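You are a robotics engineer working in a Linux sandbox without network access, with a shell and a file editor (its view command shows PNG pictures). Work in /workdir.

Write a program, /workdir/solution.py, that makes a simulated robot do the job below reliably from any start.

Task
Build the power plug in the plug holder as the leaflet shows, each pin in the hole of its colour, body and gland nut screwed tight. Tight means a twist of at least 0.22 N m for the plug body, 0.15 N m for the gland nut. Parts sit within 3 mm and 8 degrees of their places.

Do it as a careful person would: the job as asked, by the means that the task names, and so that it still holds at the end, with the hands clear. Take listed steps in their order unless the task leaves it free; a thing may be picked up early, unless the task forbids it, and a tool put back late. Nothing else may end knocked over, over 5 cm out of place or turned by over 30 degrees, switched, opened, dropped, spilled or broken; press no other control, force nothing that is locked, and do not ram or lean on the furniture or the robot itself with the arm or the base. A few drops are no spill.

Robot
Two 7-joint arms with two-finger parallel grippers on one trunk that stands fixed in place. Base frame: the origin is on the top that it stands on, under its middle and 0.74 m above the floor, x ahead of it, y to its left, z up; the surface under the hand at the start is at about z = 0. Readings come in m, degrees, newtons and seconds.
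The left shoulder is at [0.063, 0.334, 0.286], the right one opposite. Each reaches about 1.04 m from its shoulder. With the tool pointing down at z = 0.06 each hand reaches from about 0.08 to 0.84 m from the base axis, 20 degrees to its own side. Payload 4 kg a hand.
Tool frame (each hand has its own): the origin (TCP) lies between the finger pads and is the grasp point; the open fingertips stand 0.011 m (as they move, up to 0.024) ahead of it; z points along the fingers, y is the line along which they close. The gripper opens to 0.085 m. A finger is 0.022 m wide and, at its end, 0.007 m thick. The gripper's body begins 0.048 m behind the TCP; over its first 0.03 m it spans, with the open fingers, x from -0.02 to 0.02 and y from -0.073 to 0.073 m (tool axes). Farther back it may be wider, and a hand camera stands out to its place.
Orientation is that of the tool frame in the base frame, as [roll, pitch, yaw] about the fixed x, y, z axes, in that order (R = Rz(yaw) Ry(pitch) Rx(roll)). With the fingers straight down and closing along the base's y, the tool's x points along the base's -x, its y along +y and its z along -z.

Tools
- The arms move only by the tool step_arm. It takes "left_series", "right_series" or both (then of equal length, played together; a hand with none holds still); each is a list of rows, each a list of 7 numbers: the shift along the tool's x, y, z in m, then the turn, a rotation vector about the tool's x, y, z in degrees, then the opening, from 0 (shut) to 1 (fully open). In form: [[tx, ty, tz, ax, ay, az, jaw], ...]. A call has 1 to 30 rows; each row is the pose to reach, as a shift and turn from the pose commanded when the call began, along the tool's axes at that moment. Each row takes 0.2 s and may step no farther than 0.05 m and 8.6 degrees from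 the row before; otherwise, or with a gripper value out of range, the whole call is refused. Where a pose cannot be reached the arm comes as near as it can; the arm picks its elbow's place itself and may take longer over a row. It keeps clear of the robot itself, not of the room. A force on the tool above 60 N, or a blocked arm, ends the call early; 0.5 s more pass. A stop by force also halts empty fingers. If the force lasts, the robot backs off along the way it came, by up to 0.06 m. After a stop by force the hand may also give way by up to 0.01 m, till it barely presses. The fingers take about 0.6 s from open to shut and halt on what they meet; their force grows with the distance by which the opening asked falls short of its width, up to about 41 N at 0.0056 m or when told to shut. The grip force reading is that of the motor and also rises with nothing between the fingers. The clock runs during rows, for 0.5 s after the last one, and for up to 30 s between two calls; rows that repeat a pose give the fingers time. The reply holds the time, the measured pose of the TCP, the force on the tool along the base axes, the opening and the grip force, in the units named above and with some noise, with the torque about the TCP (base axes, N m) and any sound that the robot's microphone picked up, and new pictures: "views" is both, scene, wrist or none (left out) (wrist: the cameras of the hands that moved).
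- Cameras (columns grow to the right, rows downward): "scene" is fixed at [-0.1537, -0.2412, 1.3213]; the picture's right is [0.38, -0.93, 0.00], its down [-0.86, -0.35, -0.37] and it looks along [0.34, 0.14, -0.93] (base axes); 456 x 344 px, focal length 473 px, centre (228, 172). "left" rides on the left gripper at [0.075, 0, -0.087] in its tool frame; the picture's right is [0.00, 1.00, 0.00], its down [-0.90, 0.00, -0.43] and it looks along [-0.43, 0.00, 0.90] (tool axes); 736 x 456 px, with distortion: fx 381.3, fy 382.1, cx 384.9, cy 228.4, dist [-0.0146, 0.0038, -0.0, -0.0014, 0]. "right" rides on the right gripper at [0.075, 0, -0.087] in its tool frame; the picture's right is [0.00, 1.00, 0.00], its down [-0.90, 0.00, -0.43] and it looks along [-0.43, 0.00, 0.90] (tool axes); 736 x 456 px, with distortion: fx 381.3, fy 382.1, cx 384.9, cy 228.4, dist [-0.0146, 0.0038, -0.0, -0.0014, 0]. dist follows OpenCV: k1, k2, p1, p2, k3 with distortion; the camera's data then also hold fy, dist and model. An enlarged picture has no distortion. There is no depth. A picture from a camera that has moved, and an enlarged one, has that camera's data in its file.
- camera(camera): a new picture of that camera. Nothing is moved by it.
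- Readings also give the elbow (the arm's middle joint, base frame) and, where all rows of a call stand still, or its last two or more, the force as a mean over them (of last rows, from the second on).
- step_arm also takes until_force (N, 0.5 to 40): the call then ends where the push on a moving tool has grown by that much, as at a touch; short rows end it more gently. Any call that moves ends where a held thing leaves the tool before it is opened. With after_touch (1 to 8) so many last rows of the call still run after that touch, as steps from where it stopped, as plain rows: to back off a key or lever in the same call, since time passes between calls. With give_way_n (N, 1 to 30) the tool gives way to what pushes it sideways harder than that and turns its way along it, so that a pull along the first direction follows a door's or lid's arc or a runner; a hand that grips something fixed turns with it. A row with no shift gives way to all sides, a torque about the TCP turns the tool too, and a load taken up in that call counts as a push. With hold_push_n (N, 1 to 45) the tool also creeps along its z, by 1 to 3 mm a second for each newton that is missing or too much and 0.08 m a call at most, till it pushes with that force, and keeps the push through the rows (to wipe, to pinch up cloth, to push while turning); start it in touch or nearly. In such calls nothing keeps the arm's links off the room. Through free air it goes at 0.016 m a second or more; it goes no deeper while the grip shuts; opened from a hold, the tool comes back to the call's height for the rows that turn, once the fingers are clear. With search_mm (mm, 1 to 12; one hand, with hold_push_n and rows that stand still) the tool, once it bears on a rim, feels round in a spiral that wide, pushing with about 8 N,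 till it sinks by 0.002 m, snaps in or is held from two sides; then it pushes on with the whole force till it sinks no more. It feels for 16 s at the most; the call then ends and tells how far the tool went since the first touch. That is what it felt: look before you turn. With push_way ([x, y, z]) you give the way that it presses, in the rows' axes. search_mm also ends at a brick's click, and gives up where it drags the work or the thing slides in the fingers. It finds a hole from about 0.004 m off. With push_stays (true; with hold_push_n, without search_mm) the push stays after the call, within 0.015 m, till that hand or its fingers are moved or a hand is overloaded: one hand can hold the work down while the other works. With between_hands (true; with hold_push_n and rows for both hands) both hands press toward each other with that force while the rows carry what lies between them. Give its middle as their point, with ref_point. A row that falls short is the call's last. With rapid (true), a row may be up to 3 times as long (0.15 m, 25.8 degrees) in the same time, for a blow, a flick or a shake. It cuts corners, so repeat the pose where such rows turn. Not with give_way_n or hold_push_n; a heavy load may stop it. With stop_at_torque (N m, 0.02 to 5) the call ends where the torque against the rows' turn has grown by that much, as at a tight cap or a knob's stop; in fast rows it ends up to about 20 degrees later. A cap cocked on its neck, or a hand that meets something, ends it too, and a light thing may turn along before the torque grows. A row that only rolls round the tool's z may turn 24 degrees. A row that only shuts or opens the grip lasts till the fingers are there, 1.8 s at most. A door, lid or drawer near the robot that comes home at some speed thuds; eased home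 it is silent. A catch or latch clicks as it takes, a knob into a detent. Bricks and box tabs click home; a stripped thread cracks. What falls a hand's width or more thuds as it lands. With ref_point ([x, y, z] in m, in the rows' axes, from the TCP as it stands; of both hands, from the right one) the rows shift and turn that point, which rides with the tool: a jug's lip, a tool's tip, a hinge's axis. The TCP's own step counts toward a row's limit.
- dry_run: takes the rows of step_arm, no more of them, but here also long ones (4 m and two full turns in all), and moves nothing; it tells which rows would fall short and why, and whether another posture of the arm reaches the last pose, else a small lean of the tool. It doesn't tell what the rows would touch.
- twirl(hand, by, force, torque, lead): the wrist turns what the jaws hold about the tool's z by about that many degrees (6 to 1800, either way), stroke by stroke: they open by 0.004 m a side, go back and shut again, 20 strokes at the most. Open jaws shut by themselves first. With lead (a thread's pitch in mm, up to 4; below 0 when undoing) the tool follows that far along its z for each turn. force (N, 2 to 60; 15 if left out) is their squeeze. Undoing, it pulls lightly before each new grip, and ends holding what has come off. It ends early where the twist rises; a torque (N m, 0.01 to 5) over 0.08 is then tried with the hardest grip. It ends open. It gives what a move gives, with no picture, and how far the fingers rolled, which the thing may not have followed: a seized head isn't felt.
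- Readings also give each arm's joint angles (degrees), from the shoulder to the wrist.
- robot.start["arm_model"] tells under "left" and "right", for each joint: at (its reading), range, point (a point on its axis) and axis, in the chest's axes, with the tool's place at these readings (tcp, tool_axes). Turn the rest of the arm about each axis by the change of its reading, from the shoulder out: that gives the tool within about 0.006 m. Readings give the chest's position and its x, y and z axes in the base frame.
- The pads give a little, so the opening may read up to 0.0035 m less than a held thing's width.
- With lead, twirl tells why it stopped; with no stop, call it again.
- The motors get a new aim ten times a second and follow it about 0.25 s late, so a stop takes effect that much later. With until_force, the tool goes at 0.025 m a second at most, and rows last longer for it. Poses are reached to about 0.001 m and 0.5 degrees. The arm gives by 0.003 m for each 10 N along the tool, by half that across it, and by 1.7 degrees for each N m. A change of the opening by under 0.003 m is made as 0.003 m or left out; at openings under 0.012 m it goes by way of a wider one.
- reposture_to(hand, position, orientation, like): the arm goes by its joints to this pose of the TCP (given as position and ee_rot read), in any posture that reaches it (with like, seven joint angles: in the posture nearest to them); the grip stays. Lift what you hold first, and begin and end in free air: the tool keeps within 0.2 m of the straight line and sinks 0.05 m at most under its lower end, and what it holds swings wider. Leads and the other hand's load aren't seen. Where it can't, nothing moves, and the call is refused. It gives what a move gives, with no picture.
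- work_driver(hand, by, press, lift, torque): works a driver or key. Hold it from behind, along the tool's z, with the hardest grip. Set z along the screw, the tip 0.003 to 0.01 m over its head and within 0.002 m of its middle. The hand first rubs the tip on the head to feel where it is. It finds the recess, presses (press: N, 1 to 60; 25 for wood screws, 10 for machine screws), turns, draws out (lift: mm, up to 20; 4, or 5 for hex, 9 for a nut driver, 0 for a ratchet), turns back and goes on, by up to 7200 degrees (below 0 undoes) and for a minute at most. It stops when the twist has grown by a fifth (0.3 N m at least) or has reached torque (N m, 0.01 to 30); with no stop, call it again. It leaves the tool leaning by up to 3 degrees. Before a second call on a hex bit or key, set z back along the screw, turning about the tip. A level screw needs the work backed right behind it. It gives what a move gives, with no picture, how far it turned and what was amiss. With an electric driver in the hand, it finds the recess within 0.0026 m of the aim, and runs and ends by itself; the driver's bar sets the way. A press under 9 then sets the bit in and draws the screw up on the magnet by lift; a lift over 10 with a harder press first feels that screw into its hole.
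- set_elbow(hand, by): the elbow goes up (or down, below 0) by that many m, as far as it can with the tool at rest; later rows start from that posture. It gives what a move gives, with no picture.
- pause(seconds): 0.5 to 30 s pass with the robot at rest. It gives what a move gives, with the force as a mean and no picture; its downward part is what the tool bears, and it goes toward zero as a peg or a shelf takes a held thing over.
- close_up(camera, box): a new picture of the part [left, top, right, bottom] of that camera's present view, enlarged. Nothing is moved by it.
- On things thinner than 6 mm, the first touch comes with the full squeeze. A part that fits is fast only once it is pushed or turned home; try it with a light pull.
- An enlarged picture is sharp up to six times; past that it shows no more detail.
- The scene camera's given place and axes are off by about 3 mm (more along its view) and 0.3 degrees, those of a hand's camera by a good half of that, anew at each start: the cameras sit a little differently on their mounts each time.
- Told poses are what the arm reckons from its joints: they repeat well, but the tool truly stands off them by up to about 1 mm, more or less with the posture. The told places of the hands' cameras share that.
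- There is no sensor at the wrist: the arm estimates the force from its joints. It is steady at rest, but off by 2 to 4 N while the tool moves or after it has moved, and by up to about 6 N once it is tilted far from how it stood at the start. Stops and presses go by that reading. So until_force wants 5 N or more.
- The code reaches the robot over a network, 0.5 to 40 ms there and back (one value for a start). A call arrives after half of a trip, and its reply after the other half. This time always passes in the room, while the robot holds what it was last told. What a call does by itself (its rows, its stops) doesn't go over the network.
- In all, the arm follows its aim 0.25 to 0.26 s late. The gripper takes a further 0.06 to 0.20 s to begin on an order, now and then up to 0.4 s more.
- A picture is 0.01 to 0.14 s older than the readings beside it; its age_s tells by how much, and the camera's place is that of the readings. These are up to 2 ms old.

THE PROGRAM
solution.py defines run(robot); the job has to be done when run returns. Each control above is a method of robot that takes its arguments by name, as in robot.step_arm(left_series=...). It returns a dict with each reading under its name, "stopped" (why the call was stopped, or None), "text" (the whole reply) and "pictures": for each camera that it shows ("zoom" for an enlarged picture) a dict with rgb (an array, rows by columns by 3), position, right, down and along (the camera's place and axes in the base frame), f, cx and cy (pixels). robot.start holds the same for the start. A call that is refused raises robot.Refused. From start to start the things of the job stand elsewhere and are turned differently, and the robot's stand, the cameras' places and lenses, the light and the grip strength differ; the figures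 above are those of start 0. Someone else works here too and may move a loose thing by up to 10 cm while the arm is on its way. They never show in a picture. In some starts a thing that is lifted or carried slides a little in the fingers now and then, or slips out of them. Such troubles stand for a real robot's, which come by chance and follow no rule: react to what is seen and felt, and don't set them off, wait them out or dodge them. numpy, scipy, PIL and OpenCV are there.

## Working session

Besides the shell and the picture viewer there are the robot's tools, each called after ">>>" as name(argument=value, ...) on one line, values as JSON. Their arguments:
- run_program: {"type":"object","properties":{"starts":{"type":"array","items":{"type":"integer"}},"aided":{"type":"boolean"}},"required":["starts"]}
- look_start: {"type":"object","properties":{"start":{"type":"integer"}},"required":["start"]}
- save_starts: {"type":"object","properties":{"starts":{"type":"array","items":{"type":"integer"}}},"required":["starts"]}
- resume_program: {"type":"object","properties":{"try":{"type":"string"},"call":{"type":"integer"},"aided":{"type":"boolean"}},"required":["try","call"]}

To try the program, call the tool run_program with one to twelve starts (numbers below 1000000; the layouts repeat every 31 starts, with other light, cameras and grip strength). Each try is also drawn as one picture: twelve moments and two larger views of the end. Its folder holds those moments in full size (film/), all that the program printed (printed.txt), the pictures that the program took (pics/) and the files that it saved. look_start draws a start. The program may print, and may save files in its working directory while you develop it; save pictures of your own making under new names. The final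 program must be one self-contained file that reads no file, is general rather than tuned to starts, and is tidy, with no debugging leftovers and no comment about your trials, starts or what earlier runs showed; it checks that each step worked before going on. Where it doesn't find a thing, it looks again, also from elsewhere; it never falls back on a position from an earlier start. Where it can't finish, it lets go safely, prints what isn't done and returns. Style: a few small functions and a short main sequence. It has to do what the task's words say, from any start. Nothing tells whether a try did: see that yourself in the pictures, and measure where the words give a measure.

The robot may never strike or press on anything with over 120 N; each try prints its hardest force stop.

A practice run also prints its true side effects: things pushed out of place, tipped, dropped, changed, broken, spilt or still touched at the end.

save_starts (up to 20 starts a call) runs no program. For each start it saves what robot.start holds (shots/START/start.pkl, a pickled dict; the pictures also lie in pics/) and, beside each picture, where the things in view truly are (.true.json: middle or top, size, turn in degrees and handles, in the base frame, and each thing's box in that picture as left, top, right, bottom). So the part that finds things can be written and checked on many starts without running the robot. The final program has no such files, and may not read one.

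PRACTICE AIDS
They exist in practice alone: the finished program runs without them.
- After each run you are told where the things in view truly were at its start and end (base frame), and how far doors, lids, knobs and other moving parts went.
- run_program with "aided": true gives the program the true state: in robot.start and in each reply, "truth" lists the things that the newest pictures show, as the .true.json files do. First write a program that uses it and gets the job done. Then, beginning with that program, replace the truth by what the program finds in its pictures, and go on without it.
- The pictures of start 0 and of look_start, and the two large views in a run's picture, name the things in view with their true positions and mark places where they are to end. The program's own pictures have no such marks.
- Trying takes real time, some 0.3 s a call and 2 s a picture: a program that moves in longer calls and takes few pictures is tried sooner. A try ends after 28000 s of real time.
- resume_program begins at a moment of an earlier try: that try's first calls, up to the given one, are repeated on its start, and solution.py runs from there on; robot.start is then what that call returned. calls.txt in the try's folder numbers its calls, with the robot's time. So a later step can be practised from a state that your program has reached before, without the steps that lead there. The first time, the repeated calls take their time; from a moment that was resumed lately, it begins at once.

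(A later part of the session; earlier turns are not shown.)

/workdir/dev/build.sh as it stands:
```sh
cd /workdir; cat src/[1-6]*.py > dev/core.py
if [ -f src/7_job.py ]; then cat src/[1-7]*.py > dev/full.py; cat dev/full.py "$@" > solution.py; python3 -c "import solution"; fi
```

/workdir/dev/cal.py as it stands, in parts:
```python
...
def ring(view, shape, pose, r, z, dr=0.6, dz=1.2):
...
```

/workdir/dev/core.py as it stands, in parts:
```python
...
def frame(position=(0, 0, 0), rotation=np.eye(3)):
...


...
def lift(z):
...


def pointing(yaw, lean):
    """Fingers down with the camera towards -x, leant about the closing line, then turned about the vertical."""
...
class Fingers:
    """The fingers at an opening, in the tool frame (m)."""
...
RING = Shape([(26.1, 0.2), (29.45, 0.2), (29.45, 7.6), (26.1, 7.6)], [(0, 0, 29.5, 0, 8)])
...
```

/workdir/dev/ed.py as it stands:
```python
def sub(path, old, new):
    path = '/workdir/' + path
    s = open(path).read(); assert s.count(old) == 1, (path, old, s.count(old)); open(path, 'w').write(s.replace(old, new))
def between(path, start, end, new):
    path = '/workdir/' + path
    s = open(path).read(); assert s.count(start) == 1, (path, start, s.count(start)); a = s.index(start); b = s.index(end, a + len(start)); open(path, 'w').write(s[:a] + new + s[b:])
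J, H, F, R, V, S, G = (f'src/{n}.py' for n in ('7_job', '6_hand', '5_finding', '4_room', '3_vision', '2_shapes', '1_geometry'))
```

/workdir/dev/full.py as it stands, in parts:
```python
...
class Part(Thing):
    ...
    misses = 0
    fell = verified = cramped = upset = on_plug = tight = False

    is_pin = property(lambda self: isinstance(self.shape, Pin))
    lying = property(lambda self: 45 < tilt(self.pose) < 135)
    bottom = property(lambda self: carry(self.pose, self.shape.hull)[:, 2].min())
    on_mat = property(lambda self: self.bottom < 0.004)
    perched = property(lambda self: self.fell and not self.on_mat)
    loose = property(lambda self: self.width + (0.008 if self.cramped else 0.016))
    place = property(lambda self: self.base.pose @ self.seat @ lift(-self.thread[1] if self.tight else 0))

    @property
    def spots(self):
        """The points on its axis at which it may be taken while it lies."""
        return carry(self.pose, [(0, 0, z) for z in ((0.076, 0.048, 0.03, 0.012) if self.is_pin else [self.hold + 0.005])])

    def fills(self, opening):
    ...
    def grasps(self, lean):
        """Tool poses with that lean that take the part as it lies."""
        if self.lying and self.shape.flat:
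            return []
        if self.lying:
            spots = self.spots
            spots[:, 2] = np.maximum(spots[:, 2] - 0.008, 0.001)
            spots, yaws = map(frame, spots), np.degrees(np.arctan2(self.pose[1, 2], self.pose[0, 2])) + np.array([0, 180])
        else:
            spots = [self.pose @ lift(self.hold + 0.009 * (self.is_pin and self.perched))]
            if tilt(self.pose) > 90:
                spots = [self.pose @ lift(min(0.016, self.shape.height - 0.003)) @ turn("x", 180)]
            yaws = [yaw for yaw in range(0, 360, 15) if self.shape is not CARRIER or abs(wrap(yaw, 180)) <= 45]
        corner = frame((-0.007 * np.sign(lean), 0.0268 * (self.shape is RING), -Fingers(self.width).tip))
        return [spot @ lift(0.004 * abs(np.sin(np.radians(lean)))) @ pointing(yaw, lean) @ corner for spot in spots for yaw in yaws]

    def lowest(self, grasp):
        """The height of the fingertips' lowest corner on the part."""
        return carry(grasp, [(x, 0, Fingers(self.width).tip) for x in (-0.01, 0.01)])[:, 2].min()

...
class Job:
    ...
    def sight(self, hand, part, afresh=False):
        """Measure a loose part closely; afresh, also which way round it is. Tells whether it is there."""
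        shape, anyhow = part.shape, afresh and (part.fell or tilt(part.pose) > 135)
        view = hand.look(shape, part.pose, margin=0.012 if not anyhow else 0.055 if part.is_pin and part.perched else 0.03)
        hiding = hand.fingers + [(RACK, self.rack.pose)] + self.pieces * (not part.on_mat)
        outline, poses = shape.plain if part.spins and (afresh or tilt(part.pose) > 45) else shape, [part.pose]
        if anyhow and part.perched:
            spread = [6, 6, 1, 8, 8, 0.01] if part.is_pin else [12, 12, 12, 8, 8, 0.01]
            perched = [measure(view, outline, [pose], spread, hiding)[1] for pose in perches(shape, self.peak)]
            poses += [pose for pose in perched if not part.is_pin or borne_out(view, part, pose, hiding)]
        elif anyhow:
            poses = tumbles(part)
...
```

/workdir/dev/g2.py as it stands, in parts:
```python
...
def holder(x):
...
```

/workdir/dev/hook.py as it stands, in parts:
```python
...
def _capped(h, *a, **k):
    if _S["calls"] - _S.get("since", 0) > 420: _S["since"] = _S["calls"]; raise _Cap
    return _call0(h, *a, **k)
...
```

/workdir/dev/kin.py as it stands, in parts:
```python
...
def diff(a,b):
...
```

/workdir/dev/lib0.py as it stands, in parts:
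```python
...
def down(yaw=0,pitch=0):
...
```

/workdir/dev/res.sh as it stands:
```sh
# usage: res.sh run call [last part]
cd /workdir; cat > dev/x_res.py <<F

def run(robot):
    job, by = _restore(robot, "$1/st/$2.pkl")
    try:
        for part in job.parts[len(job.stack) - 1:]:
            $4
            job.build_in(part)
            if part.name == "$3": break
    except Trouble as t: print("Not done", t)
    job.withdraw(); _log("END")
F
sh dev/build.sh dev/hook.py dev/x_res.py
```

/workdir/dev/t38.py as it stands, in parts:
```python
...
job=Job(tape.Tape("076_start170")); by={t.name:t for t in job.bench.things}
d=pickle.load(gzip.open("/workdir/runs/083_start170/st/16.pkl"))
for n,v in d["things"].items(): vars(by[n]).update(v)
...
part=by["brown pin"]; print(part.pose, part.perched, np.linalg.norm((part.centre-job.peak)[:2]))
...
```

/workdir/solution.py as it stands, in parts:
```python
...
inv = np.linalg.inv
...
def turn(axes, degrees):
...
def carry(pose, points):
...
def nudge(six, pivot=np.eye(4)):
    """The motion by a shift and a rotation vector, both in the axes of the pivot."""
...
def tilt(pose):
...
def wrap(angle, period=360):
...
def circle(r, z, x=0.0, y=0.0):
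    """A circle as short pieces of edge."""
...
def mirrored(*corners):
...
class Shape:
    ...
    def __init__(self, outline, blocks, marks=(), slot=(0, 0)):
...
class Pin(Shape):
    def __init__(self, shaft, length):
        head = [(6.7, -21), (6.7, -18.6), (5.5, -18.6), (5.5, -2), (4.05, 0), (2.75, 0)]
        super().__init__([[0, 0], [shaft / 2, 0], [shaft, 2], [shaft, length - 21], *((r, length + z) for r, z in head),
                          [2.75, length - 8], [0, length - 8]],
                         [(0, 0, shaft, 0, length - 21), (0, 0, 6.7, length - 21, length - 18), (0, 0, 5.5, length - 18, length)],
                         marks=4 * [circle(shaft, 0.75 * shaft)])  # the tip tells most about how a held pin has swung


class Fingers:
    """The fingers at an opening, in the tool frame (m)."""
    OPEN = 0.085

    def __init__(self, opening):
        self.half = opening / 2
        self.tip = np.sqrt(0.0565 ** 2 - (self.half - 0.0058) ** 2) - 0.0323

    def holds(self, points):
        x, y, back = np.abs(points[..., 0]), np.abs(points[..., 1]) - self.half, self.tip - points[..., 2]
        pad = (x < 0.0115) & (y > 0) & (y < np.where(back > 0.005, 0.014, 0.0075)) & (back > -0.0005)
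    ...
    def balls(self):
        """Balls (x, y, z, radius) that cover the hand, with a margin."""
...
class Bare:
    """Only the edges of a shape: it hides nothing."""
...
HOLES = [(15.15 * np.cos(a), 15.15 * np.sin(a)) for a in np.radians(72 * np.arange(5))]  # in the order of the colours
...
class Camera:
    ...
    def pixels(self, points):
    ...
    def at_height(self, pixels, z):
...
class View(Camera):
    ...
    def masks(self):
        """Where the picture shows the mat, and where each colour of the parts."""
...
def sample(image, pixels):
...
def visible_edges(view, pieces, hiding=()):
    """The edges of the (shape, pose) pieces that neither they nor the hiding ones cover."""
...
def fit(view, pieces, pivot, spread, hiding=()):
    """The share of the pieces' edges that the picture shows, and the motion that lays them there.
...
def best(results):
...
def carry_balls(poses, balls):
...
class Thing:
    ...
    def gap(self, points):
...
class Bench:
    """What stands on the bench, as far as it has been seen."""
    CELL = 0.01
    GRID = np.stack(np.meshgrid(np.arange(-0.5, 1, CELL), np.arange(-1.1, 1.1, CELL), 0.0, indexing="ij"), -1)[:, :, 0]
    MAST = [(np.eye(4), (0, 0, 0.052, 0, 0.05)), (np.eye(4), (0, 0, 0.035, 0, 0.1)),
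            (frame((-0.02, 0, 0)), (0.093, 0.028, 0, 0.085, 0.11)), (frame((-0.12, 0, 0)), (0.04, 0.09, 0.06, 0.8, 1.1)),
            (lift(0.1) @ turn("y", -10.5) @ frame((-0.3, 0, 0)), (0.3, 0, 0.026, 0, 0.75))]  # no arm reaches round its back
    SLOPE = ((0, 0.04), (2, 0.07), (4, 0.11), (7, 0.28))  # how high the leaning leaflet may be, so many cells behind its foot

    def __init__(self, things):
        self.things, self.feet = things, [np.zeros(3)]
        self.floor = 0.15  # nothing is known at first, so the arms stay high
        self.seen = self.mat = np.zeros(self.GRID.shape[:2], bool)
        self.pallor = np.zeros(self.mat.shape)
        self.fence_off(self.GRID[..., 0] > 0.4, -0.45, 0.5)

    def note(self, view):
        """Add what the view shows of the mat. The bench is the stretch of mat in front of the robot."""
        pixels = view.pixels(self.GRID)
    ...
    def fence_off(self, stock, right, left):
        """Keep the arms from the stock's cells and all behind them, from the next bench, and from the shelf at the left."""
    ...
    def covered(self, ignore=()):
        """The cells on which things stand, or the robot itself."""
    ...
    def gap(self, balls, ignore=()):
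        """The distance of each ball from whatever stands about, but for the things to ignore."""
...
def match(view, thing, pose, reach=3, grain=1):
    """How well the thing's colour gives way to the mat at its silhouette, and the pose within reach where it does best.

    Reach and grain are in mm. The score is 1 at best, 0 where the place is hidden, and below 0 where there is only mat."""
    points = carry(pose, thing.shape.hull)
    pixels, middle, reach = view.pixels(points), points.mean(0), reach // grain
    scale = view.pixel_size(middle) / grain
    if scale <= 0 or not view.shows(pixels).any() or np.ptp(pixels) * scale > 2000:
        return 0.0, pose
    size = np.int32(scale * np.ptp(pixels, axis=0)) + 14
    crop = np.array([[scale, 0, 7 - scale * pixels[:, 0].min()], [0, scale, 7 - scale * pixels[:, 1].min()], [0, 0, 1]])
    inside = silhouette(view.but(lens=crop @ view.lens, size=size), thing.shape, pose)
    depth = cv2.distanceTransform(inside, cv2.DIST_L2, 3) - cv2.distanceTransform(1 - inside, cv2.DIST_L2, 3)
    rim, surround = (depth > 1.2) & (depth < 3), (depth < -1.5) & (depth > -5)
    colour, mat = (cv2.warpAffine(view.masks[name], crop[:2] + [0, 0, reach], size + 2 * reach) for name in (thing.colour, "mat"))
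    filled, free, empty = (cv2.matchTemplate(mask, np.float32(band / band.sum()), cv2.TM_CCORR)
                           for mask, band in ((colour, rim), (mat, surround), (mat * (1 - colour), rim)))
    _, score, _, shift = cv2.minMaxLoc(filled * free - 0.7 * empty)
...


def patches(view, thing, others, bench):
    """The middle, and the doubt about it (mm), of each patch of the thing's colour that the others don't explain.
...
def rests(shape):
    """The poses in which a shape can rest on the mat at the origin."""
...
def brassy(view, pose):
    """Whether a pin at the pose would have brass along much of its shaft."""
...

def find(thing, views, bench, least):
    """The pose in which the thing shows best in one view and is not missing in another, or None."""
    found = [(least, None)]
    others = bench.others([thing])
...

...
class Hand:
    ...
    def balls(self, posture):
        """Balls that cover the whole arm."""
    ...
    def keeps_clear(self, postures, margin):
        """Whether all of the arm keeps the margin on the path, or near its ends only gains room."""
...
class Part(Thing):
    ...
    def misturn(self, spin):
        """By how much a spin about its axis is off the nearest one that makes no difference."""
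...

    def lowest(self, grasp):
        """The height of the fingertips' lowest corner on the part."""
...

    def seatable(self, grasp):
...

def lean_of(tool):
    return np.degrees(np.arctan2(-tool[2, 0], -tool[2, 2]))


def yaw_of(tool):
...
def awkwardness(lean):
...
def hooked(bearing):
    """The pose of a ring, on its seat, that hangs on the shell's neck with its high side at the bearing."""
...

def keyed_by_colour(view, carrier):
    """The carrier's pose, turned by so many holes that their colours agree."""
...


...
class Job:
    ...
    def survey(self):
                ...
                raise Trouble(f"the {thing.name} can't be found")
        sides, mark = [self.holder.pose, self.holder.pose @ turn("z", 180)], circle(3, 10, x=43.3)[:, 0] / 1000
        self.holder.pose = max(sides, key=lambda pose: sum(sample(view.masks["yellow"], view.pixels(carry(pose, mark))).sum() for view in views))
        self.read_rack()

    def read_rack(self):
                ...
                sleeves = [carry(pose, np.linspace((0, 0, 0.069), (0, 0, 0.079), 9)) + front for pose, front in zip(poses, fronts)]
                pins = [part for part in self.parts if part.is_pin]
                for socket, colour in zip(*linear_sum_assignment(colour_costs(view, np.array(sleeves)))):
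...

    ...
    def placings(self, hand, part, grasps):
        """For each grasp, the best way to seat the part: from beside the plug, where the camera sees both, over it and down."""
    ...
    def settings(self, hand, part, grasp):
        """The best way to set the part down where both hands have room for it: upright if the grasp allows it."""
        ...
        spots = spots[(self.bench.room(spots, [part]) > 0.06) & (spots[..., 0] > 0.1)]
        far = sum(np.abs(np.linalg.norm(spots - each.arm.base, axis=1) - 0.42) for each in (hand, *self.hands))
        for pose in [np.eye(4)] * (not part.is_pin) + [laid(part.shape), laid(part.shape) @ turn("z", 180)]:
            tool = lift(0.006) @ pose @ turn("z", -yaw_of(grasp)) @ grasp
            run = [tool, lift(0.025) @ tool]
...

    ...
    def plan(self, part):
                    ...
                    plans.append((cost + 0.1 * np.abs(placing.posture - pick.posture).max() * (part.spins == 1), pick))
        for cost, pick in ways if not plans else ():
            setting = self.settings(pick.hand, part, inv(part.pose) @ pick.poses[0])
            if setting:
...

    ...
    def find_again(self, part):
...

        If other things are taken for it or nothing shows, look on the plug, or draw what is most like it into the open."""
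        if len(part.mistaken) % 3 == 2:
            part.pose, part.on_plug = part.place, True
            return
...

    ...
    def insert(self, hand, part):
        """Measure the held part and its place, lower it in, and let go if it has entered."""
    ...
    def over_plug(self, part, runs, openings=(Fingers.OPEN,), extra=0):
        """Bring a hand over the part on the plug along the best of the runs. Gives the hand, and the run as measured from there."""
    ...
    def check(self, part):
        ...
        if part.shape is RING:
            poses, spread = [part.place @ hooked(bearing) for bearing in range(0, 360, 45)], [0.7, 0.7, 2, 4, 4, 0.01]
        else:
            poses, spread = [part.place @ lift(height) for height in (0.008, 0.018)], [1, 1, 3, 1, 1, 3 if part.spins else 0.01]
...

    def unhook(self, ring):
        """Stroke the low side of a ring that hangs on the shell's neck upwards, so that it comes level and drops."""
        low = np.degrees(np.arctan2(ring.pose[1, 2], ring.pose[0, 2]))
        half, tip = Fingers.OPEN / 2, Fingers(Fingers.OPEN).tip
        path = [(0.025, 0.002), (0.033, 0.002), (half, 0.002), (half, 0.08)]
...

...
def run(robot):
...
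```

```bash
cd /workdir/dev; python3 - <<'E'
from ed import *
sub(J, "self.pose @ lift(self.hold + 0.009 * (self.is_pin and self.perched))]", "self.pose @ lift(self.hold)]")
between(J, "        corner = frame((-0.007 * np.sign(lean)", "\n    def lowest", '''        sides = (-1, 1) if self.leaning else [np.sign(lean)]
        corners = [frame((-0.007 * side, 0.0268 * (self.shape is RING), -Fingers(self.width).tip)) for side in sides]
        return [spot @ lift(0.004 * abs(np.sin(np.radians(lean)))) @ pointing(yaw, lean) @ corner
                for spot in spots for yaw in yaws for corner in corners]
''')
s=open('/workdir/'+J).read().replace("part.is_pin and part.perched","part.leaning"); open('/workdir/'+J,'w').write(s)
sub(J, "    loose = property(", "    leaning = property(lambda self: self.perched and self.is_pin)  # a fallen pin that stands against the plug\n    loose = property(")
E
cd ..; sh dev/build.sh; cd dev; python3 t38.py | sed -n 5,13p | cut -c1-150; cd ..; sed -i 's/> 420: _S/> _S.get("cap", 420): _S/' dev/hook.py; sh dev/res.sh 076_start170 213 "brown pin" "part.pose, part.on_plug = part.place, True; _S['cap'] = 90"
```

```text
0 [(14, -10, array([0.93, 0.95, 1.28])), (-166, 10, array([0.93, 0.95, 1.28])), (179, 11, array([0.74, 2.54, 5.  ]))] [4, 4]
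-15 [(179, -4, array([3.56, 3.67, 5.94])), (165, -3, array([2.93, 2.8 , 3.47])), (-166, -5, array([2.42, 2.09, 2.59]))] [0, 4]
15 [(-1, 4, array([3.56, 3.67, 5.94])), (-15, 3, array([2.93, 2.8 , 3.47])), (14, 5, array([2.42, 2.09, 2.59]))] [0, 2]
-30 [(179, -19, array([5.2 , 5.19, 7.28])), (165, -18, array([4.1 , 4.12, 4.77])), (-166, -20, array([4.13, 3.71, 4.24]))] [0, 3]
30 [(-1, 19, array([5.2 , 5.19, 7.28])), (-15, 18, array([4.1 , 4.12, 4.77])), (14, 20, array([4.13, 3.71, 4.24]))] [0, 2]
-45 [(179, -34, array([5.82, 6.21, 8.67])), (-166, -35, array([4.85, 4.79, 5.68])), (165, -33, array([4.72, 4.69, 5.44]))] [0, 2]
45 [(-1, 34, array([5.82, 6.21, 8.67])), (14, 35, array([4.85, 4.79, 5.68])), (-15, 33, array([4.72, 4.69, 5.44]))] [0, 2]
-60 [(179, -49, array([6.63, 6.95, 9.66])), (-166, -50, array([5.68, 5.57, 6.57])), (165, -48, array([5.51, 5.44, 6.28]))] [0, 0]
60 [(-1, 49, array([6.63, 6.95, 9.66])), (14, 50, array([5.68, 5.57, 6.57])), (-15, 48, array([5.51, 5.44, 6.28]))] [0, 0]
```

>>> resume_program(try="076_start170", call=213, aided=true)

```text
start 170: the program ran to its end; ended at 450 s after 47 calls; force stops 0; side effects: none; picture: runs/084_start170/film.png
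truly, at the start (base frame, m): plug shell middle [0.131, 0.115, 0.032], turned -93.0 degrees; contact carrier middle [0.197, 0.646, 0.015], turned 46.0 degrees; green contact pin middle [0.23, -0.148, 0.049], turned -90.0 degrees; brown contact pin middle [0.23, -0.034, 0.048], turned -90.0 degrees; black contact pin middle [0.23, -0.186, 0.048], turned -90.0 degrees; grey contact pin middle [0.23, -0.072, 0.048], turned -90.0 degrees; blue contact pin middle [0.23, -0.11, 0.048], turned -90.0 degrees; pin retainer middle [0.363, 0.453, 0.006], turned -9.0 degrees; sealing ring middle [0.36, 0.149, 0.004], turned -170.0 degrees; clamping cage middle [0.189, -0.147, 0.012], turned 16.0 degrees; cable grommet middle [0.397, 0.216, 0.013], turned 98.0 degrees; plug body middle [0.34, 0.35, 0.03], turned 121.0 degrees; gland nut middle [0.264, 0.074, 0.017], turned 86.0 degrees; leaflet middle [0.609, 0.161, 0.133], turned -90.0 degrees; parts carton middle [0.605, -0.24, 0.075], turned -92.0 degrees; parts carton middle [0.605, 0.56, 0.075], turned -87.0 degrees
truly, at the end (base frame, m): plug shell middle [0.239, 0.225, 0.042], turned -90.0 degrees; contact carrier middle [0.239, 0.225, 0.069], turned -89.0 degrees; green contact pin middle [0.225, 0.225, 0.062], turned -59.0 degrees; brown contact pin middle [0.236, 0.211, 0.063], turned -45.0 degrees; black contact pin middle [0.23, -0.186, 0.048], turned -90.0 degrees; grey contact pin middle [0.23, -0.072, 0.048], turned -90.0 degrees; blue contact pin middle [0.23, -0.11, 0.048], turned -90.0 degrees; pin retainer middle [0.363, 0.453, 0.006], turned -9.0 degrees; sealing ring middle [0.36, 0.149, 0.004], turned -170.0 degrees; clamping cage middle [0.189, -0.147, 0.012], turned 16.0 degrees; cable grommet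 middle [0.397, 0.216, 0.013], turned 98.0 degrees; gland nut middle [0.264, 0.074, 0.017], turned 86.0 degrees
Trying again: the brown pin doesn't show in its place.
```

```bash
cd /workdir; sed 's/\[0\.[0-9]*, [0-9., ]*\]/[..]/' runs/084_start170/log.txt | cut -c1-200 | grep -v travel | sed -n 8,30p
```

```text
 395.3 #13  sight brown pin False o5 [..] [-14.6 -11.9   0.6  -4.8  -4.    0. ] [240.  225.2  50.6] yaw 179.9 tilt 0 true [203. 226.  51.] yaw -136 tilt 11 [1.1s]
 403.3 #17  sight brown pin True o6 [..] [ 0.5  9.  -0.1  2.4 -3.3 -0. ] [203.2 226.2  50.6] yaw 179.9 tilt 12 true [203. 226.  51.] yaw -136 tilt 11 [1.4s]
 414.9 #21  sight brown pin True o7 [..] [ 2.2 -0.6 -0.3 -0.9 -3.6 -0. ] [202.5 227.6  50.3] yaw 179.6 tilt 12 true [203. 226.  51.] yaw -136 tilt 11 [1.2s]
 414.9 #21  plan brown pin right lean 11 yaw -181 cost 1.74 at [205.23 224.36  99.34] [1.2s]
 421.3 #25  sight brown pin True o8 [0.78] [-0.2  1.4  0.2  3.1  0.2 -0. ] [202.8 226.2  50.4] yaw 179.9 tilt 11 true [203. 226.  51.] yaw -136 tilt 11 [0.1s]
 423.4 #28  sight brown pin True o9 [0.51] [-0.3  0.4  0.1  0.4  0.8 -0. ] [203.1 225.8  50.4] yaw 179.9 tilt 10 true [203. 226.  51.] yaw -136 tilt 11 [0.1s]
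 432.0 #35  sight_held brown pin o10 [..] [ 0.3 -0.  -1.8  0.5  2.1  0. ] right lean -1 yaw -180 cost 0.06 at [227.62 211.02 130.21] 0.0104 [0.3s]
 432.0 #36  sight_stack o11 [0.75] [-0.3  0.  -0.1 -0.1 -0.1  0. ] [0.4s]
 438.0 #38     let_go brown pin part at [-0.3 -0.1 19.   0.   0.1 -0.1] [ 0.2 -0.4  2.6]
 440.5 #40  insert o12 [0.9] [-0.1 -0.1  0.1 -0.   0.  -0.7] [0.8s]
 442.6 #43  sight_stack o13 [0.6] [ 0.4  0.5 -0.1  0.3 -0.1  0.2] [0.3s]
 442.6 #44  check brown pin True tint 1.00 absent black 0.16 tint 1.00 o14 [..] [-0.6 -0.1  1.2 -0.3  0.3  0. ] [-0.7 -0.3  1.2 -0.3  0.3  0. ] true [236. 211.  63.] yaw -135 tilt 0 [0.6s]
 450.2 #47  END
```

```bash
cd /workdir; rm -rf dev/src_v7; cp -r src dev/src_v7; awk 'length>120{print FILENAME":"FNR": "$0}' src/*.py | sed 's/^src\///'
```

```text
1_geometry.py:17: from scipy.ndimage import binary_dilation, binary_erosion, binary_fill_holes, binary_opening, distance_transform_edt, label
2_shapes.py:15:         pieces.append(a + (b - a) * ((np.arange(count)[:, None] + 0.5) / count + np.array([-0.1, 0.1]) / length)[..., None])
2_shapes.py:39:         self.hulls = [np.vstack([r * rounds + np.sign(rounds) * [a, b, 0] + [0, 0, z] for z in ends]) for a, b, r, *ends in self.blocks]
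2_shapes.py:73:                          [(0, 0, shaft, 0, length - 21), (0, 0, 6.7, length - 21, length - 18), (0, 0, 5.5, length - 18, length)],
2_shapes.py:121: PIN_COLOURS = {"green": (25, 140, 55), "brown": (125, 70, 30), "black": (30, 32, 32), "grey": (140, 145, 148), "blue": (20, 85, 190)}
2_shapes.py:130: RACK = Rack([[0, 0]], [(17, 112, 0, 0, 4), (13.5, 95, 0, 0, 36)], [mirrored((13.5, 0, 36), (13.5, 95, 36), (-13.5, 95, 36), (-13.5, 0, 36))])
2_shapes.py:131: SHELL = Shape([(24.9, 0), (28.8, 0), [28.8, 39], [29.55, 40.5], (29.55, 47), (25.7, 47), (25.7, 63.3), (25, 64), (23.8, 64),
2_shapes.py:135:                mirrored((28.2, 6.7, 20), (33, 6.7, 20), (33, 0, 20)), mirrored((33, 6.7, 20), (33, 6.7, 1), (33, 0, 1))],
2_shapes.py:140:                  *(circle(3.3, 0, *hole) for hole in HOLES[1:]), mirrored((22, 5.35, 30), (24.8, 5.35, 30), (24.8, 0, 30))])
2_shapes.py:145: BODY = Shape([(26.8, 0), (29.4, 0), (29.4, 42), (18.7, 62.5), [18.7, 64.5], [17.2, 64.5], (17.2, 78.8), (14.6, 78.8), [14.6, 60],
2_shapes.py:148: GROMMET = Shape([[7, 0], [10.7, 0], (11.35, 0.7), [11.35, 16], (13.45, 16), (13.45, 24.3), [12.4, 25], [7.8, 25], (7.05, 24.2)],
3_vision.py:7:         self.lens = np.array([[picture["f"], 0, picture["cx"]], [0, picture.get("fy", picture["f"]), picture["cy"]], [0, 0, 1.0]])
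3_vision.py:51:         tint, rich, bright = np.percentile([hue[teal], saturation[teal], value[teal]], 60, axis=1) if teal.any() else (160, 0.6, 0.5)
3_vision.py:54:         masks = {"mat": mat, "any": ~mat, "light": pale & ~dark, "black": dark, "yellow": ~pale & ~dark & (hue > 17) & (hue < 90),
3_vision.py:105:     return np.stack([view.pixels(carry(nudge(six, pivot), points)) - view.pixels(points) for six in 1e-5 * np.eye(6)], -1) / 1e-5
4_room.py:51:             (frame((-0.02, 0, 0)), (0.093, 0.028, 0, 0.085, 0.11)), (frame((-0.12, 0, 0)), (0.04, 0.09, 0.06, 0.8, 1.1)),
4_room.py:52:             (lift(0.1) @ turn("y", -10.5) @ frame((-0.3, 0, 0)), (0.3, 0, 0.026, 0, 0.75))]  # no arm reaches round its back
4_room.py:53:     SLOPE = ((0, 0.04), (2, 0.07), (4, 0.11), (7, 0.28))  # how high the leaning leaflet may be, so many cells behind its foot
4_room.py:69:         self.mat = binary_fill_holes(self.seen & binary_dilation(patches == np.bincount(front[front > 0], minlength=1).argmax()))
4_room.py:74:         self.fence_off(~binary_fill_holes(self.mat | self.covered()) & (self.GRID[..., 0] > 0.3), across.min(initial=0), across.max(initial=0))
4_room.py:77:         """Keep the arms from the stock's cells and all behind them, from the next bench, and from the shelf at the left."""
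4_room.py:83:         zones += [(stock & ~leaflet | (y < right - 0.05), 0.16), (behind[18] | (x > 0.05) & ((y < right - 0.25) | (y > left)), 2.0)]
4_room.py:84:         self.fences = [(self.CELL * (distance_transform_edt(~cells) - distance_transform_edt(cells)), top) for cells, top in zones]
4_room.py:104:         share, pulls = np.linspace(0, 1, len(line))[:, None], np.array(list(itertools.product(np.arange(-3, 4) / 10, repeat=4)))[:, None]
4_room.py:133:         self.tool = frame(np.array(model["tcp"]) + chest, Rotation.from_matrix(np.array(model["tool_axes"]).T).as_matrix())
5_finding.py:16:     Reach and grain are in mm. The score is 1 at best, 0 where the place is hidden, and below 0 where there is only mat."""
5_finding.py:27:     colour, mat = (cv2.warpAffine(view.masks[name], crop[:2] + [0, 0, reach], size + 2 * reach) for name in (thing.colour, "mat"))
5_finding.py:31:     return score, frame(view.at_height(view.pixels(middle) + (np.array(shift) - reach) / scale, middle[2]) - middle) @ pose
5_finding.py:48:         if 0.3 * size < extent < 2.5 * size + 30 and area * scale ** 2 > 4 * size and off_mat[bench.cells(middle)] < 0.07:
5_finding.py:86:     """The poses in which a fallen shape may have come to rest on the plug's peak at any slant, or a pin against its side."""
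5_finding.py:116:                 if score > 0.15 and free and all(np.linalg.norm(pivot[:3, 3] - miss) > 0.015 for miss in thing.mistaken):
5_finding.py:117:                     pose = best(match(view, thing, nudge([0, 0, 0, 0, 0, angle], pivot) @ pose, 6) for angle in np.arange(-4, 5) / 30)[1]
5_finding.py:120:                         found.append((max(scores) + min(0, *scores) + 0.04 * (tilt(pose) < 45) - 0.15 * (tilt(pose) > 135), pose))
6_hand.py:46:         return np.vstack([self.arm.column, *(link[0] for link in links), carry_balls(tools[0], Fingers(0.085).balls()[-16:])])
6_hand.py:121:             if not len(left) and good.all() and np.abs(np.diff(solved, axis=0)).max() < 0.5 and self.keeps_clear(solved, 0.005):
6_hand.py:138:             chain = shortest_chain(nodes * [3, 3, 2, 2, 1, 1, 0.5], lambda leg: self.keeps_clear(between(*nodes[leg], 0.04), margin))
6_hand.py:189:         """Go to the tool pose by the joints, or else along the path that the tool would take. Tells whether it got there."""
6_hand.py:192:             stopped = self.call("reposture_to", hand=self.side, position=tool[:3, 3].tolist(), orientation=angles.tolist(),
6_hand.py:201:         stages = np.vstack([np.linspace(a, b, 2 + int(np.abs(b - a)[:6].max() / 0.9))[1:] for a, b in itertools.pairwise(corners)])
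6_hand.py:245:             score, motion = fit(view, [(Bare(Fingers(Fingers.OPEN)), np.eye(4))], view.pose, [1.5, 1.5, 2, 0.12, 0.12, 0.12])
7_job.py:32:         return carry(self.pose, [(0, 0, z) for z in ((0.076, 0.048, 0.03, 0.012) if self.is_pin else [self.hold + 0.005])])
7_job.py:44:         self.pose = pose @ turn("z", np.degrees(np.arctan2(-pose[2, 1], -pose[2, 0])) if self.lying else self.misturn(spin) - spin)
7_job.py:72:             spots, yaws = map(frame, spots), np.degrees(np.arctan2(self.pose[1, 2], self.pose[0, 2])) + np.array([0, 180])
7_job.py:115:     return [pose for i, pose in enumerate(poses) if all(pose[:3, 2] @ other[:3, 2] < 0.97 for other in poses[:i])][:count]
7_job.py:204:         return self.reach(tools[:, None], [Fingers.OPEN], extra=hidden + 0.015 * np.abs(turns) + 0.04 * np.abs(leans - leans[0])).hand
7_job.py:207:         """Look down from one viewpoint after another, the first few at least, till all things are found. Gives the views."""
7_job.py:236:         self.holder.pose = max(sides, key=lambda pose: sum(sample(view.masks["yellow"], view.pixels(carry(pose, mark))).sum() for view in views))
7_job.py:248:                 fronts = [0.0053 * (view.eye - pose[:3, 3]) / np.linalg.norm((view.eye - pose[:3, 3])[:2]) * [1, 1, 0] for pose in poses]
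7_job.py:249:                 sleeves = [carry(pose, np.linspace((0, 0, 0.069), (0, 0, 0.079), 9)) + front for pose, front in zip(poses, fronts)]
7_job.py:323:             fits.append((score, len(visible_edges(view, [(part.shape, motion @ start)], hiding)), doubt, motion @ start))
7_job.py:338:         """For each grasp, the best way to seat the part: from beside the plug, where the camera sees both, over it and down."""
7_job.py:349:                 runs.append([lift(max(0, part.clear - part.lowest(grasp))) @ seated, above, frame(aside / 2) @ above, frame(aside) @ above])
7_job.py:362:                 run.insert(0, frame(tool[:3, 3]) @ pointing(yaw_of(tool), np.copysign(45, -pose[0, 2] * np.cos(np.radians(yaw_of(tool))))))
7_job.py:363:             runs = [frame(spot) @ turn("z", yaw) @ run for spot in spots[np.argsort(far)[:12]] for yaw in range(0, 360, 30)]
7_job.py:376:                 runs.append(part.pose @ turn("z", roll) @ inv(part.pose) @ [tool, lift(0.015) @ tool, near, near @ lift(-0.07)])
7_job.py:382:         """The best way to take the part so that it can be seated, or else so that it can be set down in a better place."""
7_job.py:389:             picks = [way for way in picks if part.seatable(inv(part.pose) @ way.poses[0]) and not (part.spins and part.lying)]
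7_job.py:390:             for pick, placing in zip(picks, self.placings(hand, part, [inv(part.pose) @ way.poses[0] for way in picks])):
7_job.py:392:                     cost = pick.cost + placing.cost + 0.2 * hand.parked + awkwardness(lean) / 2 + awkwardness(lean_of(placing.poses[0]))
7_job.py:405:         If other things are taken for it or nothing shows, look on the plug, or draw what is most like it into the open."""
7_job.py:430:         shifts = [carry(turn("z", bearing), (length, 0, 0)) for bearing in range(0, 360, 20) for length in (0.04, 0.09, 0.15)]
7_job.py:456:         """First look at the mat round a part that can't be taken, and allow for a closer fit. Failing that, move the part."""
7_job.py:509:         hiding = [piece for piece in self.pieces if piece[1] is not part.base.pose] + hand.fingers + [(part.shape, held)]
7_job.py:546:         """Bring a hand over the part on the plug along the best of the runs. Gives the hand, and the run as measured from there."""
7_job.py:557:         hand, _ = self.over_plug(part, [[spot @ pointing(yaw + angle, 0)] for angle in yaws], extra=0.02 * np.maximum(swing - np.abs(wrap(yaws)), 0))
7_job.py:563:             poses, spread = [part.place @ lift(height) for height in (0.008, 0.018)], [1, 1, 3, 1, 1, 3 if part.spins else 0.01]
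```

```bash
cd /workdir/dev; python3 - <<'E'
from ed import *
sub(G, "from scipy.ndimage import binary_dilation, binary_erosion, binary_fill_holes, binary_opening, distance_transform_edt, label\n",
 "from scipy.ndimage import (binary_dilation, binary_erosion, binary_fill_holes, binary_opening,\n                           distance_transform_edt, label)\n")

sub(S, '''        pieces.append(a + (b - a) * ((np.arange(count)[:, None] + 0.5) / count + np.array([-0.1, 0.1]) / length)[..., None])
''', '''        shares = (np.arange(count)[:, None] + 0.5) / count + np.array([-0.1, 0.1]) / length
        pieces.append(a + (b - a) * shares[..., None])
''')
sub(S, '''        self.hulls = [np.vstack([r * rounds + np.sign(rounds) * [a, b, 0] + [0, 0, z] for z in ends]) for a, b, r, *ends in self.blocks]
''', '''        self.hulls = [np.vstack([r * rounds + np.sign(rounds) * [a, b, 0] + [0, 0, z] for z in ends])
                      for a, b, r, *ends in self.blocks]
''')
between(S, "        head = [(6.7, -21)", "\n\nclass Fingers", '''        neck = length - 21
        head = [(6.7, -21), (6.7, -18.6), (5.5, -18.6), (5.5, -2), (4.05, 0), (2.75, 0)]
        outline = [[0, 0], [shaft / 2, 0], [shaft, 2], [shaft, neck], *((r, length + z) for r, z in head),
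                   [2.75, length - 8], [0, length - 8]]
        blocks = [(0, 0, shaft, 0, neck), (0, 0, 6.7, neck, neck + 3), (0, 0, 5.5, neck + 3, length)]
        tip = circle(shaft, 0.75 * shaft)
        super().__init__(outline, blocks, marks=4 * [tip])  # the tip tells most about how a held pin has swung
''')
sub(S, '''"black": (30, 32, 32), "grey": (140, 145, 148), "blue"''', '''"black": (30, 32, 32),\n               "grey": (140, 145, 148), "blue"''')
sub(S, "(13.5, 95, 0, 0, 36)], [mirrored(", "(13.5, 95, 0, 0, 36)],\n            [mirrored(")
sub(S, '''(25.7, 47), (25.7, 63.3), (25, 64), (23.8, 64),
               (23.1, 63.2)''', '''(25.7, 47), (25.7, 63.3), (25, 64),
               (23.8, 64), (23.1, 63.2)''')
sub(S, "(33, 0, 20)), mirrored((33, 6.7, 20)", "(33, 0, 20)),\n               mirrored((33, 6.7, 20)")
sub(S, "for hole in HOLES[1:]), mirrored((22, 5.35", "for hole in HOLES[1:]),\n                 mirrored((22, 5.35")
sub(S, '''(17.2, 78.8), (14.6, 78.8), [14.6, 60],
              [26.8, 40]], [(0, 0, 29.5''', '''(17.2, 78.8),
              (14.6, 78.8), [14.6, 60], [26.8, 40]],
             [(0, 0, 29.5''')
sub(S, "[12.4, 25], [7.8, 25], (7.05, 24.2)],\n", "[12.4, 25],\n                 [7.8, 25], (7.05, 24.2)],\n")

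sub(V, '''        self.lens = np.array([[picture["f"], 0, picture["cx"]], [0, picture.get("fy", picture["f"]), picture["cy"]], [0, 0, 1.0]])
        self.lens[:2, 2] -= 0.5
''', '''        fx, fy = picture["f"], picture.get("fy", picture["f"])
        self.lens = np.array([[fx, 0, picture["cx"] - 0.5], [0, fy, picture["cy"] - 0.5], [0, 0, 1]])
''')
sub(V, '''        tint, rich, bright = np.percentile([hue[teal], saturation[teal], value[teal]], 60, axis=1) if teal.any() else (160, 0.6, 0.5)
''', '''        seen = [hue[teal], saturation[teal], value[teal]]
        tint, rich, bright = np.percentile(seen, 60, axis=1) if teal.any() else (160, 0.6, 0.5)
''')
sub(V, '''"black": dark, "yellow": ~pale''', '''"black": dark,\n                 "yellow": ~pale''')
sub(V, '''    return np.stack([view.pixels(carry(nudge(six, pivot), points)) - view.pixels(points) for six in 1e-5 * np.eye(6)], -1) / 1e-5
''', '''    shifts = [view.pixels(carry(nudge(six, pivot), points)) - view.pixels(points) for six in 1e-5 * np.eye(6)]
    return np.stack(shifts, -1) / 1e-5
''')

between(R, "    MAST = [", "\n    def __init__(self, things)", '''    MAST = [(np.eye(4), (0, 0, 0.052, 0, 0.05)),
            (np.eye(4), (0, 0, 0.035, 0, 0.1)),
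            (frame((-0.02, 0, 0)), (0.093, 0.028, 0, 0.085, 0.11)),
            (frame((-0.12, 0, 0)), (0.04, 0.09, 0.06, 0.8, 1.1)),
            (lift(0.1) @ turn("y", -10.5) @ frame((-0.3, 0, 0)), (0.3, 0, 0.026, 0, 0.75))]  # with all behind it
    SLOPE = ((0, 0.04), (2, 0.07), (4, 0.11), (7, 0.28))  # the leaning leaflet's height, so many cells behind its foot
''')
sub(R, '''        self.mat = binary_fill_holes(self.seen & binary_dilation(patches == np.bincount(front[front > 0], minlength=1).argmax()))
''', '''        widest = np.bincount(front[front > 0], minlength=1).argmax()
        self.mat = binary_fill_holes(self.seen & binary_dilation(patches == widest))
''')
sub(R, '''        self.fence_off(~binary_fill_holes(self.mat | self.covered()) & (self.GRID[..., 0] > 0.3), across.min(initial=0), across.max(initial=0))
''', '''        stock = ~binary_fill_holes(self.mat | self.covered()) & (self.GRID[..., 0] > 0.3)
        self.fence_off(stock, across.min(initial=0), across.max(initial=0))
''')
sub(R, "Keep the arms from the stock's cells and all behind them, from the next bench, and from the shelf at the left.", "Keep the arms from the stock and all behind it, from the next bench, and from the shelf at the left.")
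sub(R, '''        zones += [(stock & ~leaflet | (y < right - 0.05), 0.16), (behind[18] | (x > 0.05) & ((y < right - 0.25) | (y > left)), 2.0)]
        self.fences = [(self.CELL * (distance_transform_edt(~cells) - distance_transform_edt(cells)), top) for cells, top in zones]
''', '''        zones += [(stock & ~leaflet | (y < right - 0.05), 0.16),
                  (behind[18] | (x > 0.05) & ((y < right - 0.25) | (y > left)), 2.0)]
        self.fences = [(self.CELL * (distance_transform_edt(~cells) - distance_transform_edt(cells)), top)
                       for cells, top in zones]
''')
sub(R, '''        share, pulls = np.linspace(0, 1, len(line))[:, None], np.array(list(itertools.product(np.arange(-3, 4) / 10, repeat=4)))[:, None]
''', '''        share = np.linspace(0, 1, len(line))[:, None]
        pulls = np.array(list(itertools.product(np.arange(-3, 4) / 10, repeat=4)))[:, None]
''')
sub(R, '''        self.tool = frame(np.array(model["tcp"]) + chest, Rotation.from_matrix(np.array(model["tool_axes"]).T).as_matrix())
''', '''        tool_axes = Rotation.from_matrix(np.array(model["tool_axes"]).T).as_matrix()
        self.tool = frame(np.array(model["tcp"]) + chest, tool_axes)
''')

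sub(F, '''    """How well the thing's colour gives way to the mat at its silhouette, and the pose within reach where it does best.

    Reach and grain are in mm. The score is 1 at best, 0 where the place is hidden, and below 0 where there is only mat."""
''', '''    """How well the thing's colour gives way to the mat at its silhouette, and the best pose within reach.

    Reach and grain are in mm. The score is 1 at best, 0 where the place is hidden, and below 0 on the bare mat."""
''')
sub(F, "size + 2 * reach) for name in", "size + 2 * reach)\n                   for name in")
sub(F, '''    return score, frame(view.at_height(view.pixels(middle) + (np.array(shift) - reach) / scale, middle[2]) - middle) @ pose
''', '''    found = view.at_height(view.pixels(middle) + (np.array(shift) - reach) / scale, middle[2])
    return score, frame(found - middle) @ pose
''')
sub(F, '''        if 0.3 * size < extent < 2.5 * size + 30 and area * scale ** 2 > 4 * size and off_mat[bench.cells(middle)] < 0.07:
''', '''        sized = 0.3 * size < extent < 2.5 * size + 30 and area * scale ** 2 > 4 * size
        if sized and off_mat[bench.cells(middle)] < 0.07:
''')
sub(F, "The poses in which a fallen shape may have come to rest on the plug's peak at any slant, or a pin against its side.", "The poses in which a fallen shape may rest on the plug's peak at any slant, or a pin against its side.")
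s=open('/workdir/'+F).read(); s=s[:s.index("def find(thing")]+'''def candidates(view, thing, bench):
    """The poses on the mat in which the view may show the thing."""
    others, is_pin = bench.others([thing]), isinstance(thing.shape, Pin)
    for middle, reach in patches(view, thing, others, bench):
        guesses = [match(view, thing, frame(middle) @ rest, reach, grain=2) for rest in rests(thing.shape)]
        for score, pose in (guesses[0], best(guesses)):
            centre = carry(pose, (0, 0, thing.shape.height / 2))
            free = is_pin or all(other.gap(centre) > 0.004 for other in others)
            free &= all(np.linalg.norm((centre - foot)[:2]) > 0.05 for foot in bench.feet)
            if score > 0.15 and free and all(np.linalg.norm(centre - miss) > 0.015 for miss in thing.mistaken):
                turned = [nudge([0, 0, 0, 0, 0, angle], frame(centre)) @ pose for angle in np.arange(-4, 5) / 30]
                pose = best(match(view, thing, each, 6) for each in turned)[1]
                if not is_pin or brassy(view, pose):
                    yield pose


def find(thing, views, bench, least):
    """The pose in which the thing shows best in one view and is not missing in another, or None."""
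    found = [(least, None)]
    for pose in (pose for view in views for pose in candidates(view, thing, bench)):
        scores = [match(view, thing, pose)[0] for view in views]
        found.append((max(scores) + min(0, *scores) + 0.04 * (tilt(pose) < 45) - 0.15 * (tilt(pose) > 135), pose))
    return best(found)[1]
'''; open('/workdir/'+F,'w').write(s)

sub(H, '''        return np.vstack([self.arm.column, *(link[0] for link in links), carry_balls(tools[0], Fingers(0.085).balls()[-16:])])
''', '''        hand = carry_balls(tools[0], Fingers(Fingers.OPEN).balls()[-16:])
        return np.vstack([self.arm.column, *(link[0] for link in links), hand])
''')
sub(H, '''            if not len(left) and good.all() and np.abs(np.diff(solved, axis=0)).max() < 0.5 and self.keeps_clear(solved, 0.005):
''', '''            smooth = good.all() and np.abs(np.diff(solved, axis=0)).max() < 0.5
            if smooth and not len(left) and self.keeps_clear(solved, 0.005):
''')
sub(H, "1, 1, 0.5], lambda leg:", "1, 1, 0.5],\n                                   lambda leg:")
sub(H, "Go to the tool pose by the joints, or else along the path that the tool would take. Tells whether it got there.", "Go to the tool pose by the joints, or else along the tool's path. Tells whether it got there.")
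sub(H, '''position=tool[:3, 3].tolist(), orientation=angles.tolist(),
                                like=''', '''position=tool[:3, 3].tolist(),
                                orientation=angles.tolist(), like=''')
sub(H, "/ 0.9))[1:] for a, b in", "/ 0.9))[1:]\n                            for a, b in")
sub(H, '''            score, motion = fit(view, [(Bare(Fingers(Fingers.OPEN)), np.eye(4))], view.pose, [1.5, 1.5, 2, 0.12, 0.12, 0.12])
''', '''            pads = [(Bare(Fingers(Fingers.OPEN)), np.eye(4))]
            score, motion = fit(view, pads, view.pose, [1.5, 1.5, 2, 0.12, 0.12, 0.12])
''')

sub(J, '''        return carry(self.pose, [(0, 0, z) for z in ((0.076, 0.048, 0.03, 0.012) if self.is_pin else [self.hold + 0.005])])
''', '''        heights = (0.076, 0.048, 0.03, 0.012) if self.is_pin else [self.hold + 0.005]
        return carry(self.pose, [(0, 0, height) for height in heights])
''')
sub(J, '''        self.pose = pose @ turn("z", np.degrees(np.arctan2(-pose[2, 1], -pose[2, 0])) if self.lying else self.misturn(spin) - spin)
''', '''        downwards = np.degrees(np.arctan2(-pose[2, 1], -pose[2, 0]))
        self.pose = pose @ turn("z", downwards if self.lying else self.misturn(spin) - spin)
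''')
sub(J, '''            spots, yaws = map(frame, spots), np.degrees(np.arctan2(self.pose[1, 2], self.pose[0, 2])) + np.array([0, 180])
''', '''            spots, yaws = map(frame, spots), bearing_of(self.pose) + np.array([0, 180])
''')
sub(J, "        low = np.degrees(np.arctan2(ring.pose[1, 2], ring.pose[0, 2]))\n", "        low = bearing_of(ring.pose)\n")
sub(J, "def lean_of(tool):", '''def bearing_of(pose):
    """Which way the pose's axis leans."""
    return np.degrees(np.arctan2(pose[1, 2], pose[0, 2]))


def lean_of(tool):''')
sub(J, '''    return [pose for i, pose in enumerate(poses) if all(pose[:3, 2] @ other[:3, 2] < 0.97 for other in poses[:i])][:count]
''', '''    axes = [pose[:3, 2] for pose in poses]
    return [pose for i, pose in enumerate(poses) if all(axes[i] @ axis < 0.97 for axis in axes[:i])][:count]
''')
sub(J, '''        return self.reach(tools[:, None], [Fingers.OPEN], extra=hidden + 0.015 * np.abs(turns) + 0.04 * np.abs(leans - leans[0])).hand
''', '''        costs = hidden + 0.015 * np.abs(turns) + 0.04 * np.abs(leans - leans[0])
        return self.reach(tools[:, None], [Fingers.OPEN], extra=costs).hand
''')
sub(J, "Look down from one viewpoint after another, the first few at least, till all things are found. Gives the views.", "Look down from the viewpoints, the first few at least, till all things are found. Gives the views.")
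sub(J, '''        sides, mark = [self.holder.pose, self.holder.pose @ turn("z", 180)], circle(3, 10, x=43.3)[:, 0] / 1000
        self.holder.pose = max(sides, key=lambda pose: sum(sample(view.masks["yellow"], view.pixels(carry(pose, mark))).sum() for view in views))
''', '''        self.holder.pose = keyed_by_mark(views, self.holder.pose)
''')
sub(J, "def keyed_by_colour(view, carrier):", '''def keyed_by_mark(views, holder):
    """The holder's pose, turned so that its yellow mark is at the key."""
    mark = circle(3, 10, x=43.3)[:, 0] / 1000
    return max((holder, holder @ turn("z", 180)),
               key=lambda pose: sum(sample(view.masks["yellow"], view.pixels(carry(pose, mark))).sum() for view in views))


def sleeve(view, pin):
    """Points along the near side of the coloured sleeve of a pin that stands upright."""
    towards = (view.eye - pin[:3, 3]) * [1, 1, 0]
    return carry(pin, np.linspace((0, 0, 0.069), (0, 0, 0.079), 9)) + 0.0053 * towards / np.linalg.norm(towards)


def keyed_by_colour(view, carrier):''')
between(J, "                fronts = [0.0053", "                pins = [part for", '''                sleeves = [sleeve(view, pose) for pose in poses]
''')
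sub(J, '''            fits.append((score, len(visible_edges(view, [(part.shape, motion @ start)], hiding)), doubt, motion @ start))
''', '''            count = len(visible_edges(view, [(part.shape, motion @ start)], hiding))
            fits.append((score, count, doubt, motion @ start))
''')
sub(J, "For each grasp, the best way to seat the part: from beside the plug, where the camera sees both, over it and down.", "For each grasp, the best way to seat the part, from beside the plug where the camera sees both.")
sub(J, '''                runs.append([lift(max(0, part.clear - part.lowest(grasp))) @ seated, above, frame(aside / 2) @ above, frame(aside) @ above])
''', '''                lowest = lift(max(0, part.clear - part.lowest(grasp))) @ seated
                runs.append([lowest, above, frame(aside / 2) @ above, frame(aside) @ above])
''')
sub(J, '''                run.insert(0, frame(tool[:3, 3]) @ pointing(yaw_of(tool), np.copysign(45, -pose[0, 2] * np.cos(np.radians(yaw_of(tool))))))
            runs = [frame(spot) @ turn("z", yaw) @ run for spot in spots[np.argsort(far)[:12]] for yaw in range(0, 360, 30)]
''', '''                lean = np.copysign(45, -pose[0, 2] * np.cos(np.radians(yaw_of(tool))))
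                run.insert(0, frame(tool[:3, 3]) @ pointing(yaw_of(tool), lean))
            runs = [frame(spot) @ turn("z", yaw) @ run for spot in spots for yaw in range(0, 360, 30)]
''')
sub(J, '''for each in (hand, *self.hands))
''', '''for each in (hand, *self.hands))
        spots = spots[np.argsort(far)[:12]]
''')
sub(J, '''                runs.append(part.pose @ turn("z", roll) @ inv(part.pose) @ [tool, lift(0.015) @ tool, near, near @ lift(-0.07)])
''', '''                rolled = part.pose @ turn("z", roll) @ inv(part.pose)
                runs.append(rolled @ [tool, lift(0.015) @ tool, near, near @ lift(-0.07)])
''')
sub(J, "The best way to take the part so that it can be seated, or else so that it can be set down in a better place.", "The best way to take the part so that it can be seated, or else be set down in a better place.")
between(J, "            picks = [way for way in picks if part.seatable(", "        for cost, pick in ways if not plans", '''            picks = [way for way in picks if part.seatable(part.grasp(way)) and not (part.spins and part.lying)]
            for pick, placing in zip(picks, self.placings(hand, part, [part.grasp(way) for way in picks])):
                if placing:
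                    cost = pick.cost + placing.cost + 0.2 * hand.parked
                    cost += awkwardness(lean) / 2 + awkwardness(lean_of(placing.poses[0]))
                    plans.append((cost + 0.1 * np.abs(placing.posture - pick.posture).max() * (part.spins == 1), pick))
''')
sub(J, "self.settings(pick.hand, part, inv(part.pose) @ pick.poses[0])", "self.settings(pick.hand, part, part.grasp(pick))")
sub(J, "    def lowest(self, grasp):", '''    def grasp(self, way):
        """The tool's pose on the part at the inner end of the way."""
        return inv(self.pose) @ way.poses[0]

    def lowest(self, grasp):''')
sub(J, "If other things are taken for it or nothing shows, look on the plug, or draw what is most like it into the open.", "If it doesn't show, look on the plug, or draw what is most like it into the open.")
sub(J, "        if len(part.mistaken) % 3 == 2:\n", "        if len(part.mistaken) % 3 == 2:  # other things keep being taken for it\n")
sub(J, "(length, 0, 0)) for bearing in range(0, 360, 20) for length", "(length, 0, 0))\n                  for bearing in range(0, 360, 20) for length")
sub(J, "First look at the mat round a part that can't be taken, and allow for a closer fit. Failing that, move the part.", "First look at the mat round a part that can't be taken, and allow a closer fit. Then move the part.")
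sub(J, '''        hiding = [piece for piece in self.pieces if piece[1] is not part.base.pose] + hand.fingers + [(part.shape, held)]
''', '''        hiding = [(thing.shape, thing.pose) for thing in self.stack if thing is not part.base]
        hiding += [*hand.fingers, (part.shape, held)]
''')
sub(J, "Bring a hand over the part on the plug along the best of the runs. Gives the hand, and the run as measured from there.", "Bring a hand over the plug along the best of the runs. Gives the hand, and the run as measured anew.")
sub(J, '''        hand, _ = self.over_plug(part, [[spot @ pointing(yaw + angle, 0)] for angle in yaws], extra=0.02 * np.maximum(swing - np.abs(wrap(yaws)), 0))
''', '''        runs = [[spot @ pointing(yaw + angle, 0)] for angle in yaws]
        hand, _ = self.over_plug(part, runs, extra=0.02 * np.maximum(swing - np.abs(wrap(yaws)), 0))
''')
sub(J, '''            poses, spread = [part.place @ lift(height) for height in (0.008, 0.018)], [1, 1, 3, 1, 1, 3 if part.spins else 0.01]
''', '''            poses = [part.place @ lift(height) for height in (0.008, 0.018)]
            spread = [1, 1, 3, 1, 1, 3 if part.spins else 0.01]
''')
sub(J, '''            poses, spread = [part.place @ hooked(bearing) for bearing in range(0, 360, 45)], [0.7, 0.7, 2, 4, 4, 0.01]
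''', '''            poses = [part.place @ hooked(bearing) for bearing in range(0, 360, 45)]
            spread = [0.7, 0.7, 2, 4, 4, 0.01]
''')
E
cd ..; sh dev/build.sh; awk 'length>120{print FILENAME":"FNR": "$0}' src/*.py | sed 's/^src\///'; wc -l solution.py
```

```text
7_job.py:174:                key=lambda pose: sum(sample(view.masks["yellow"], view.pixels(carry(pose, mark))).sum() for view in views))
1754 solution.py
```

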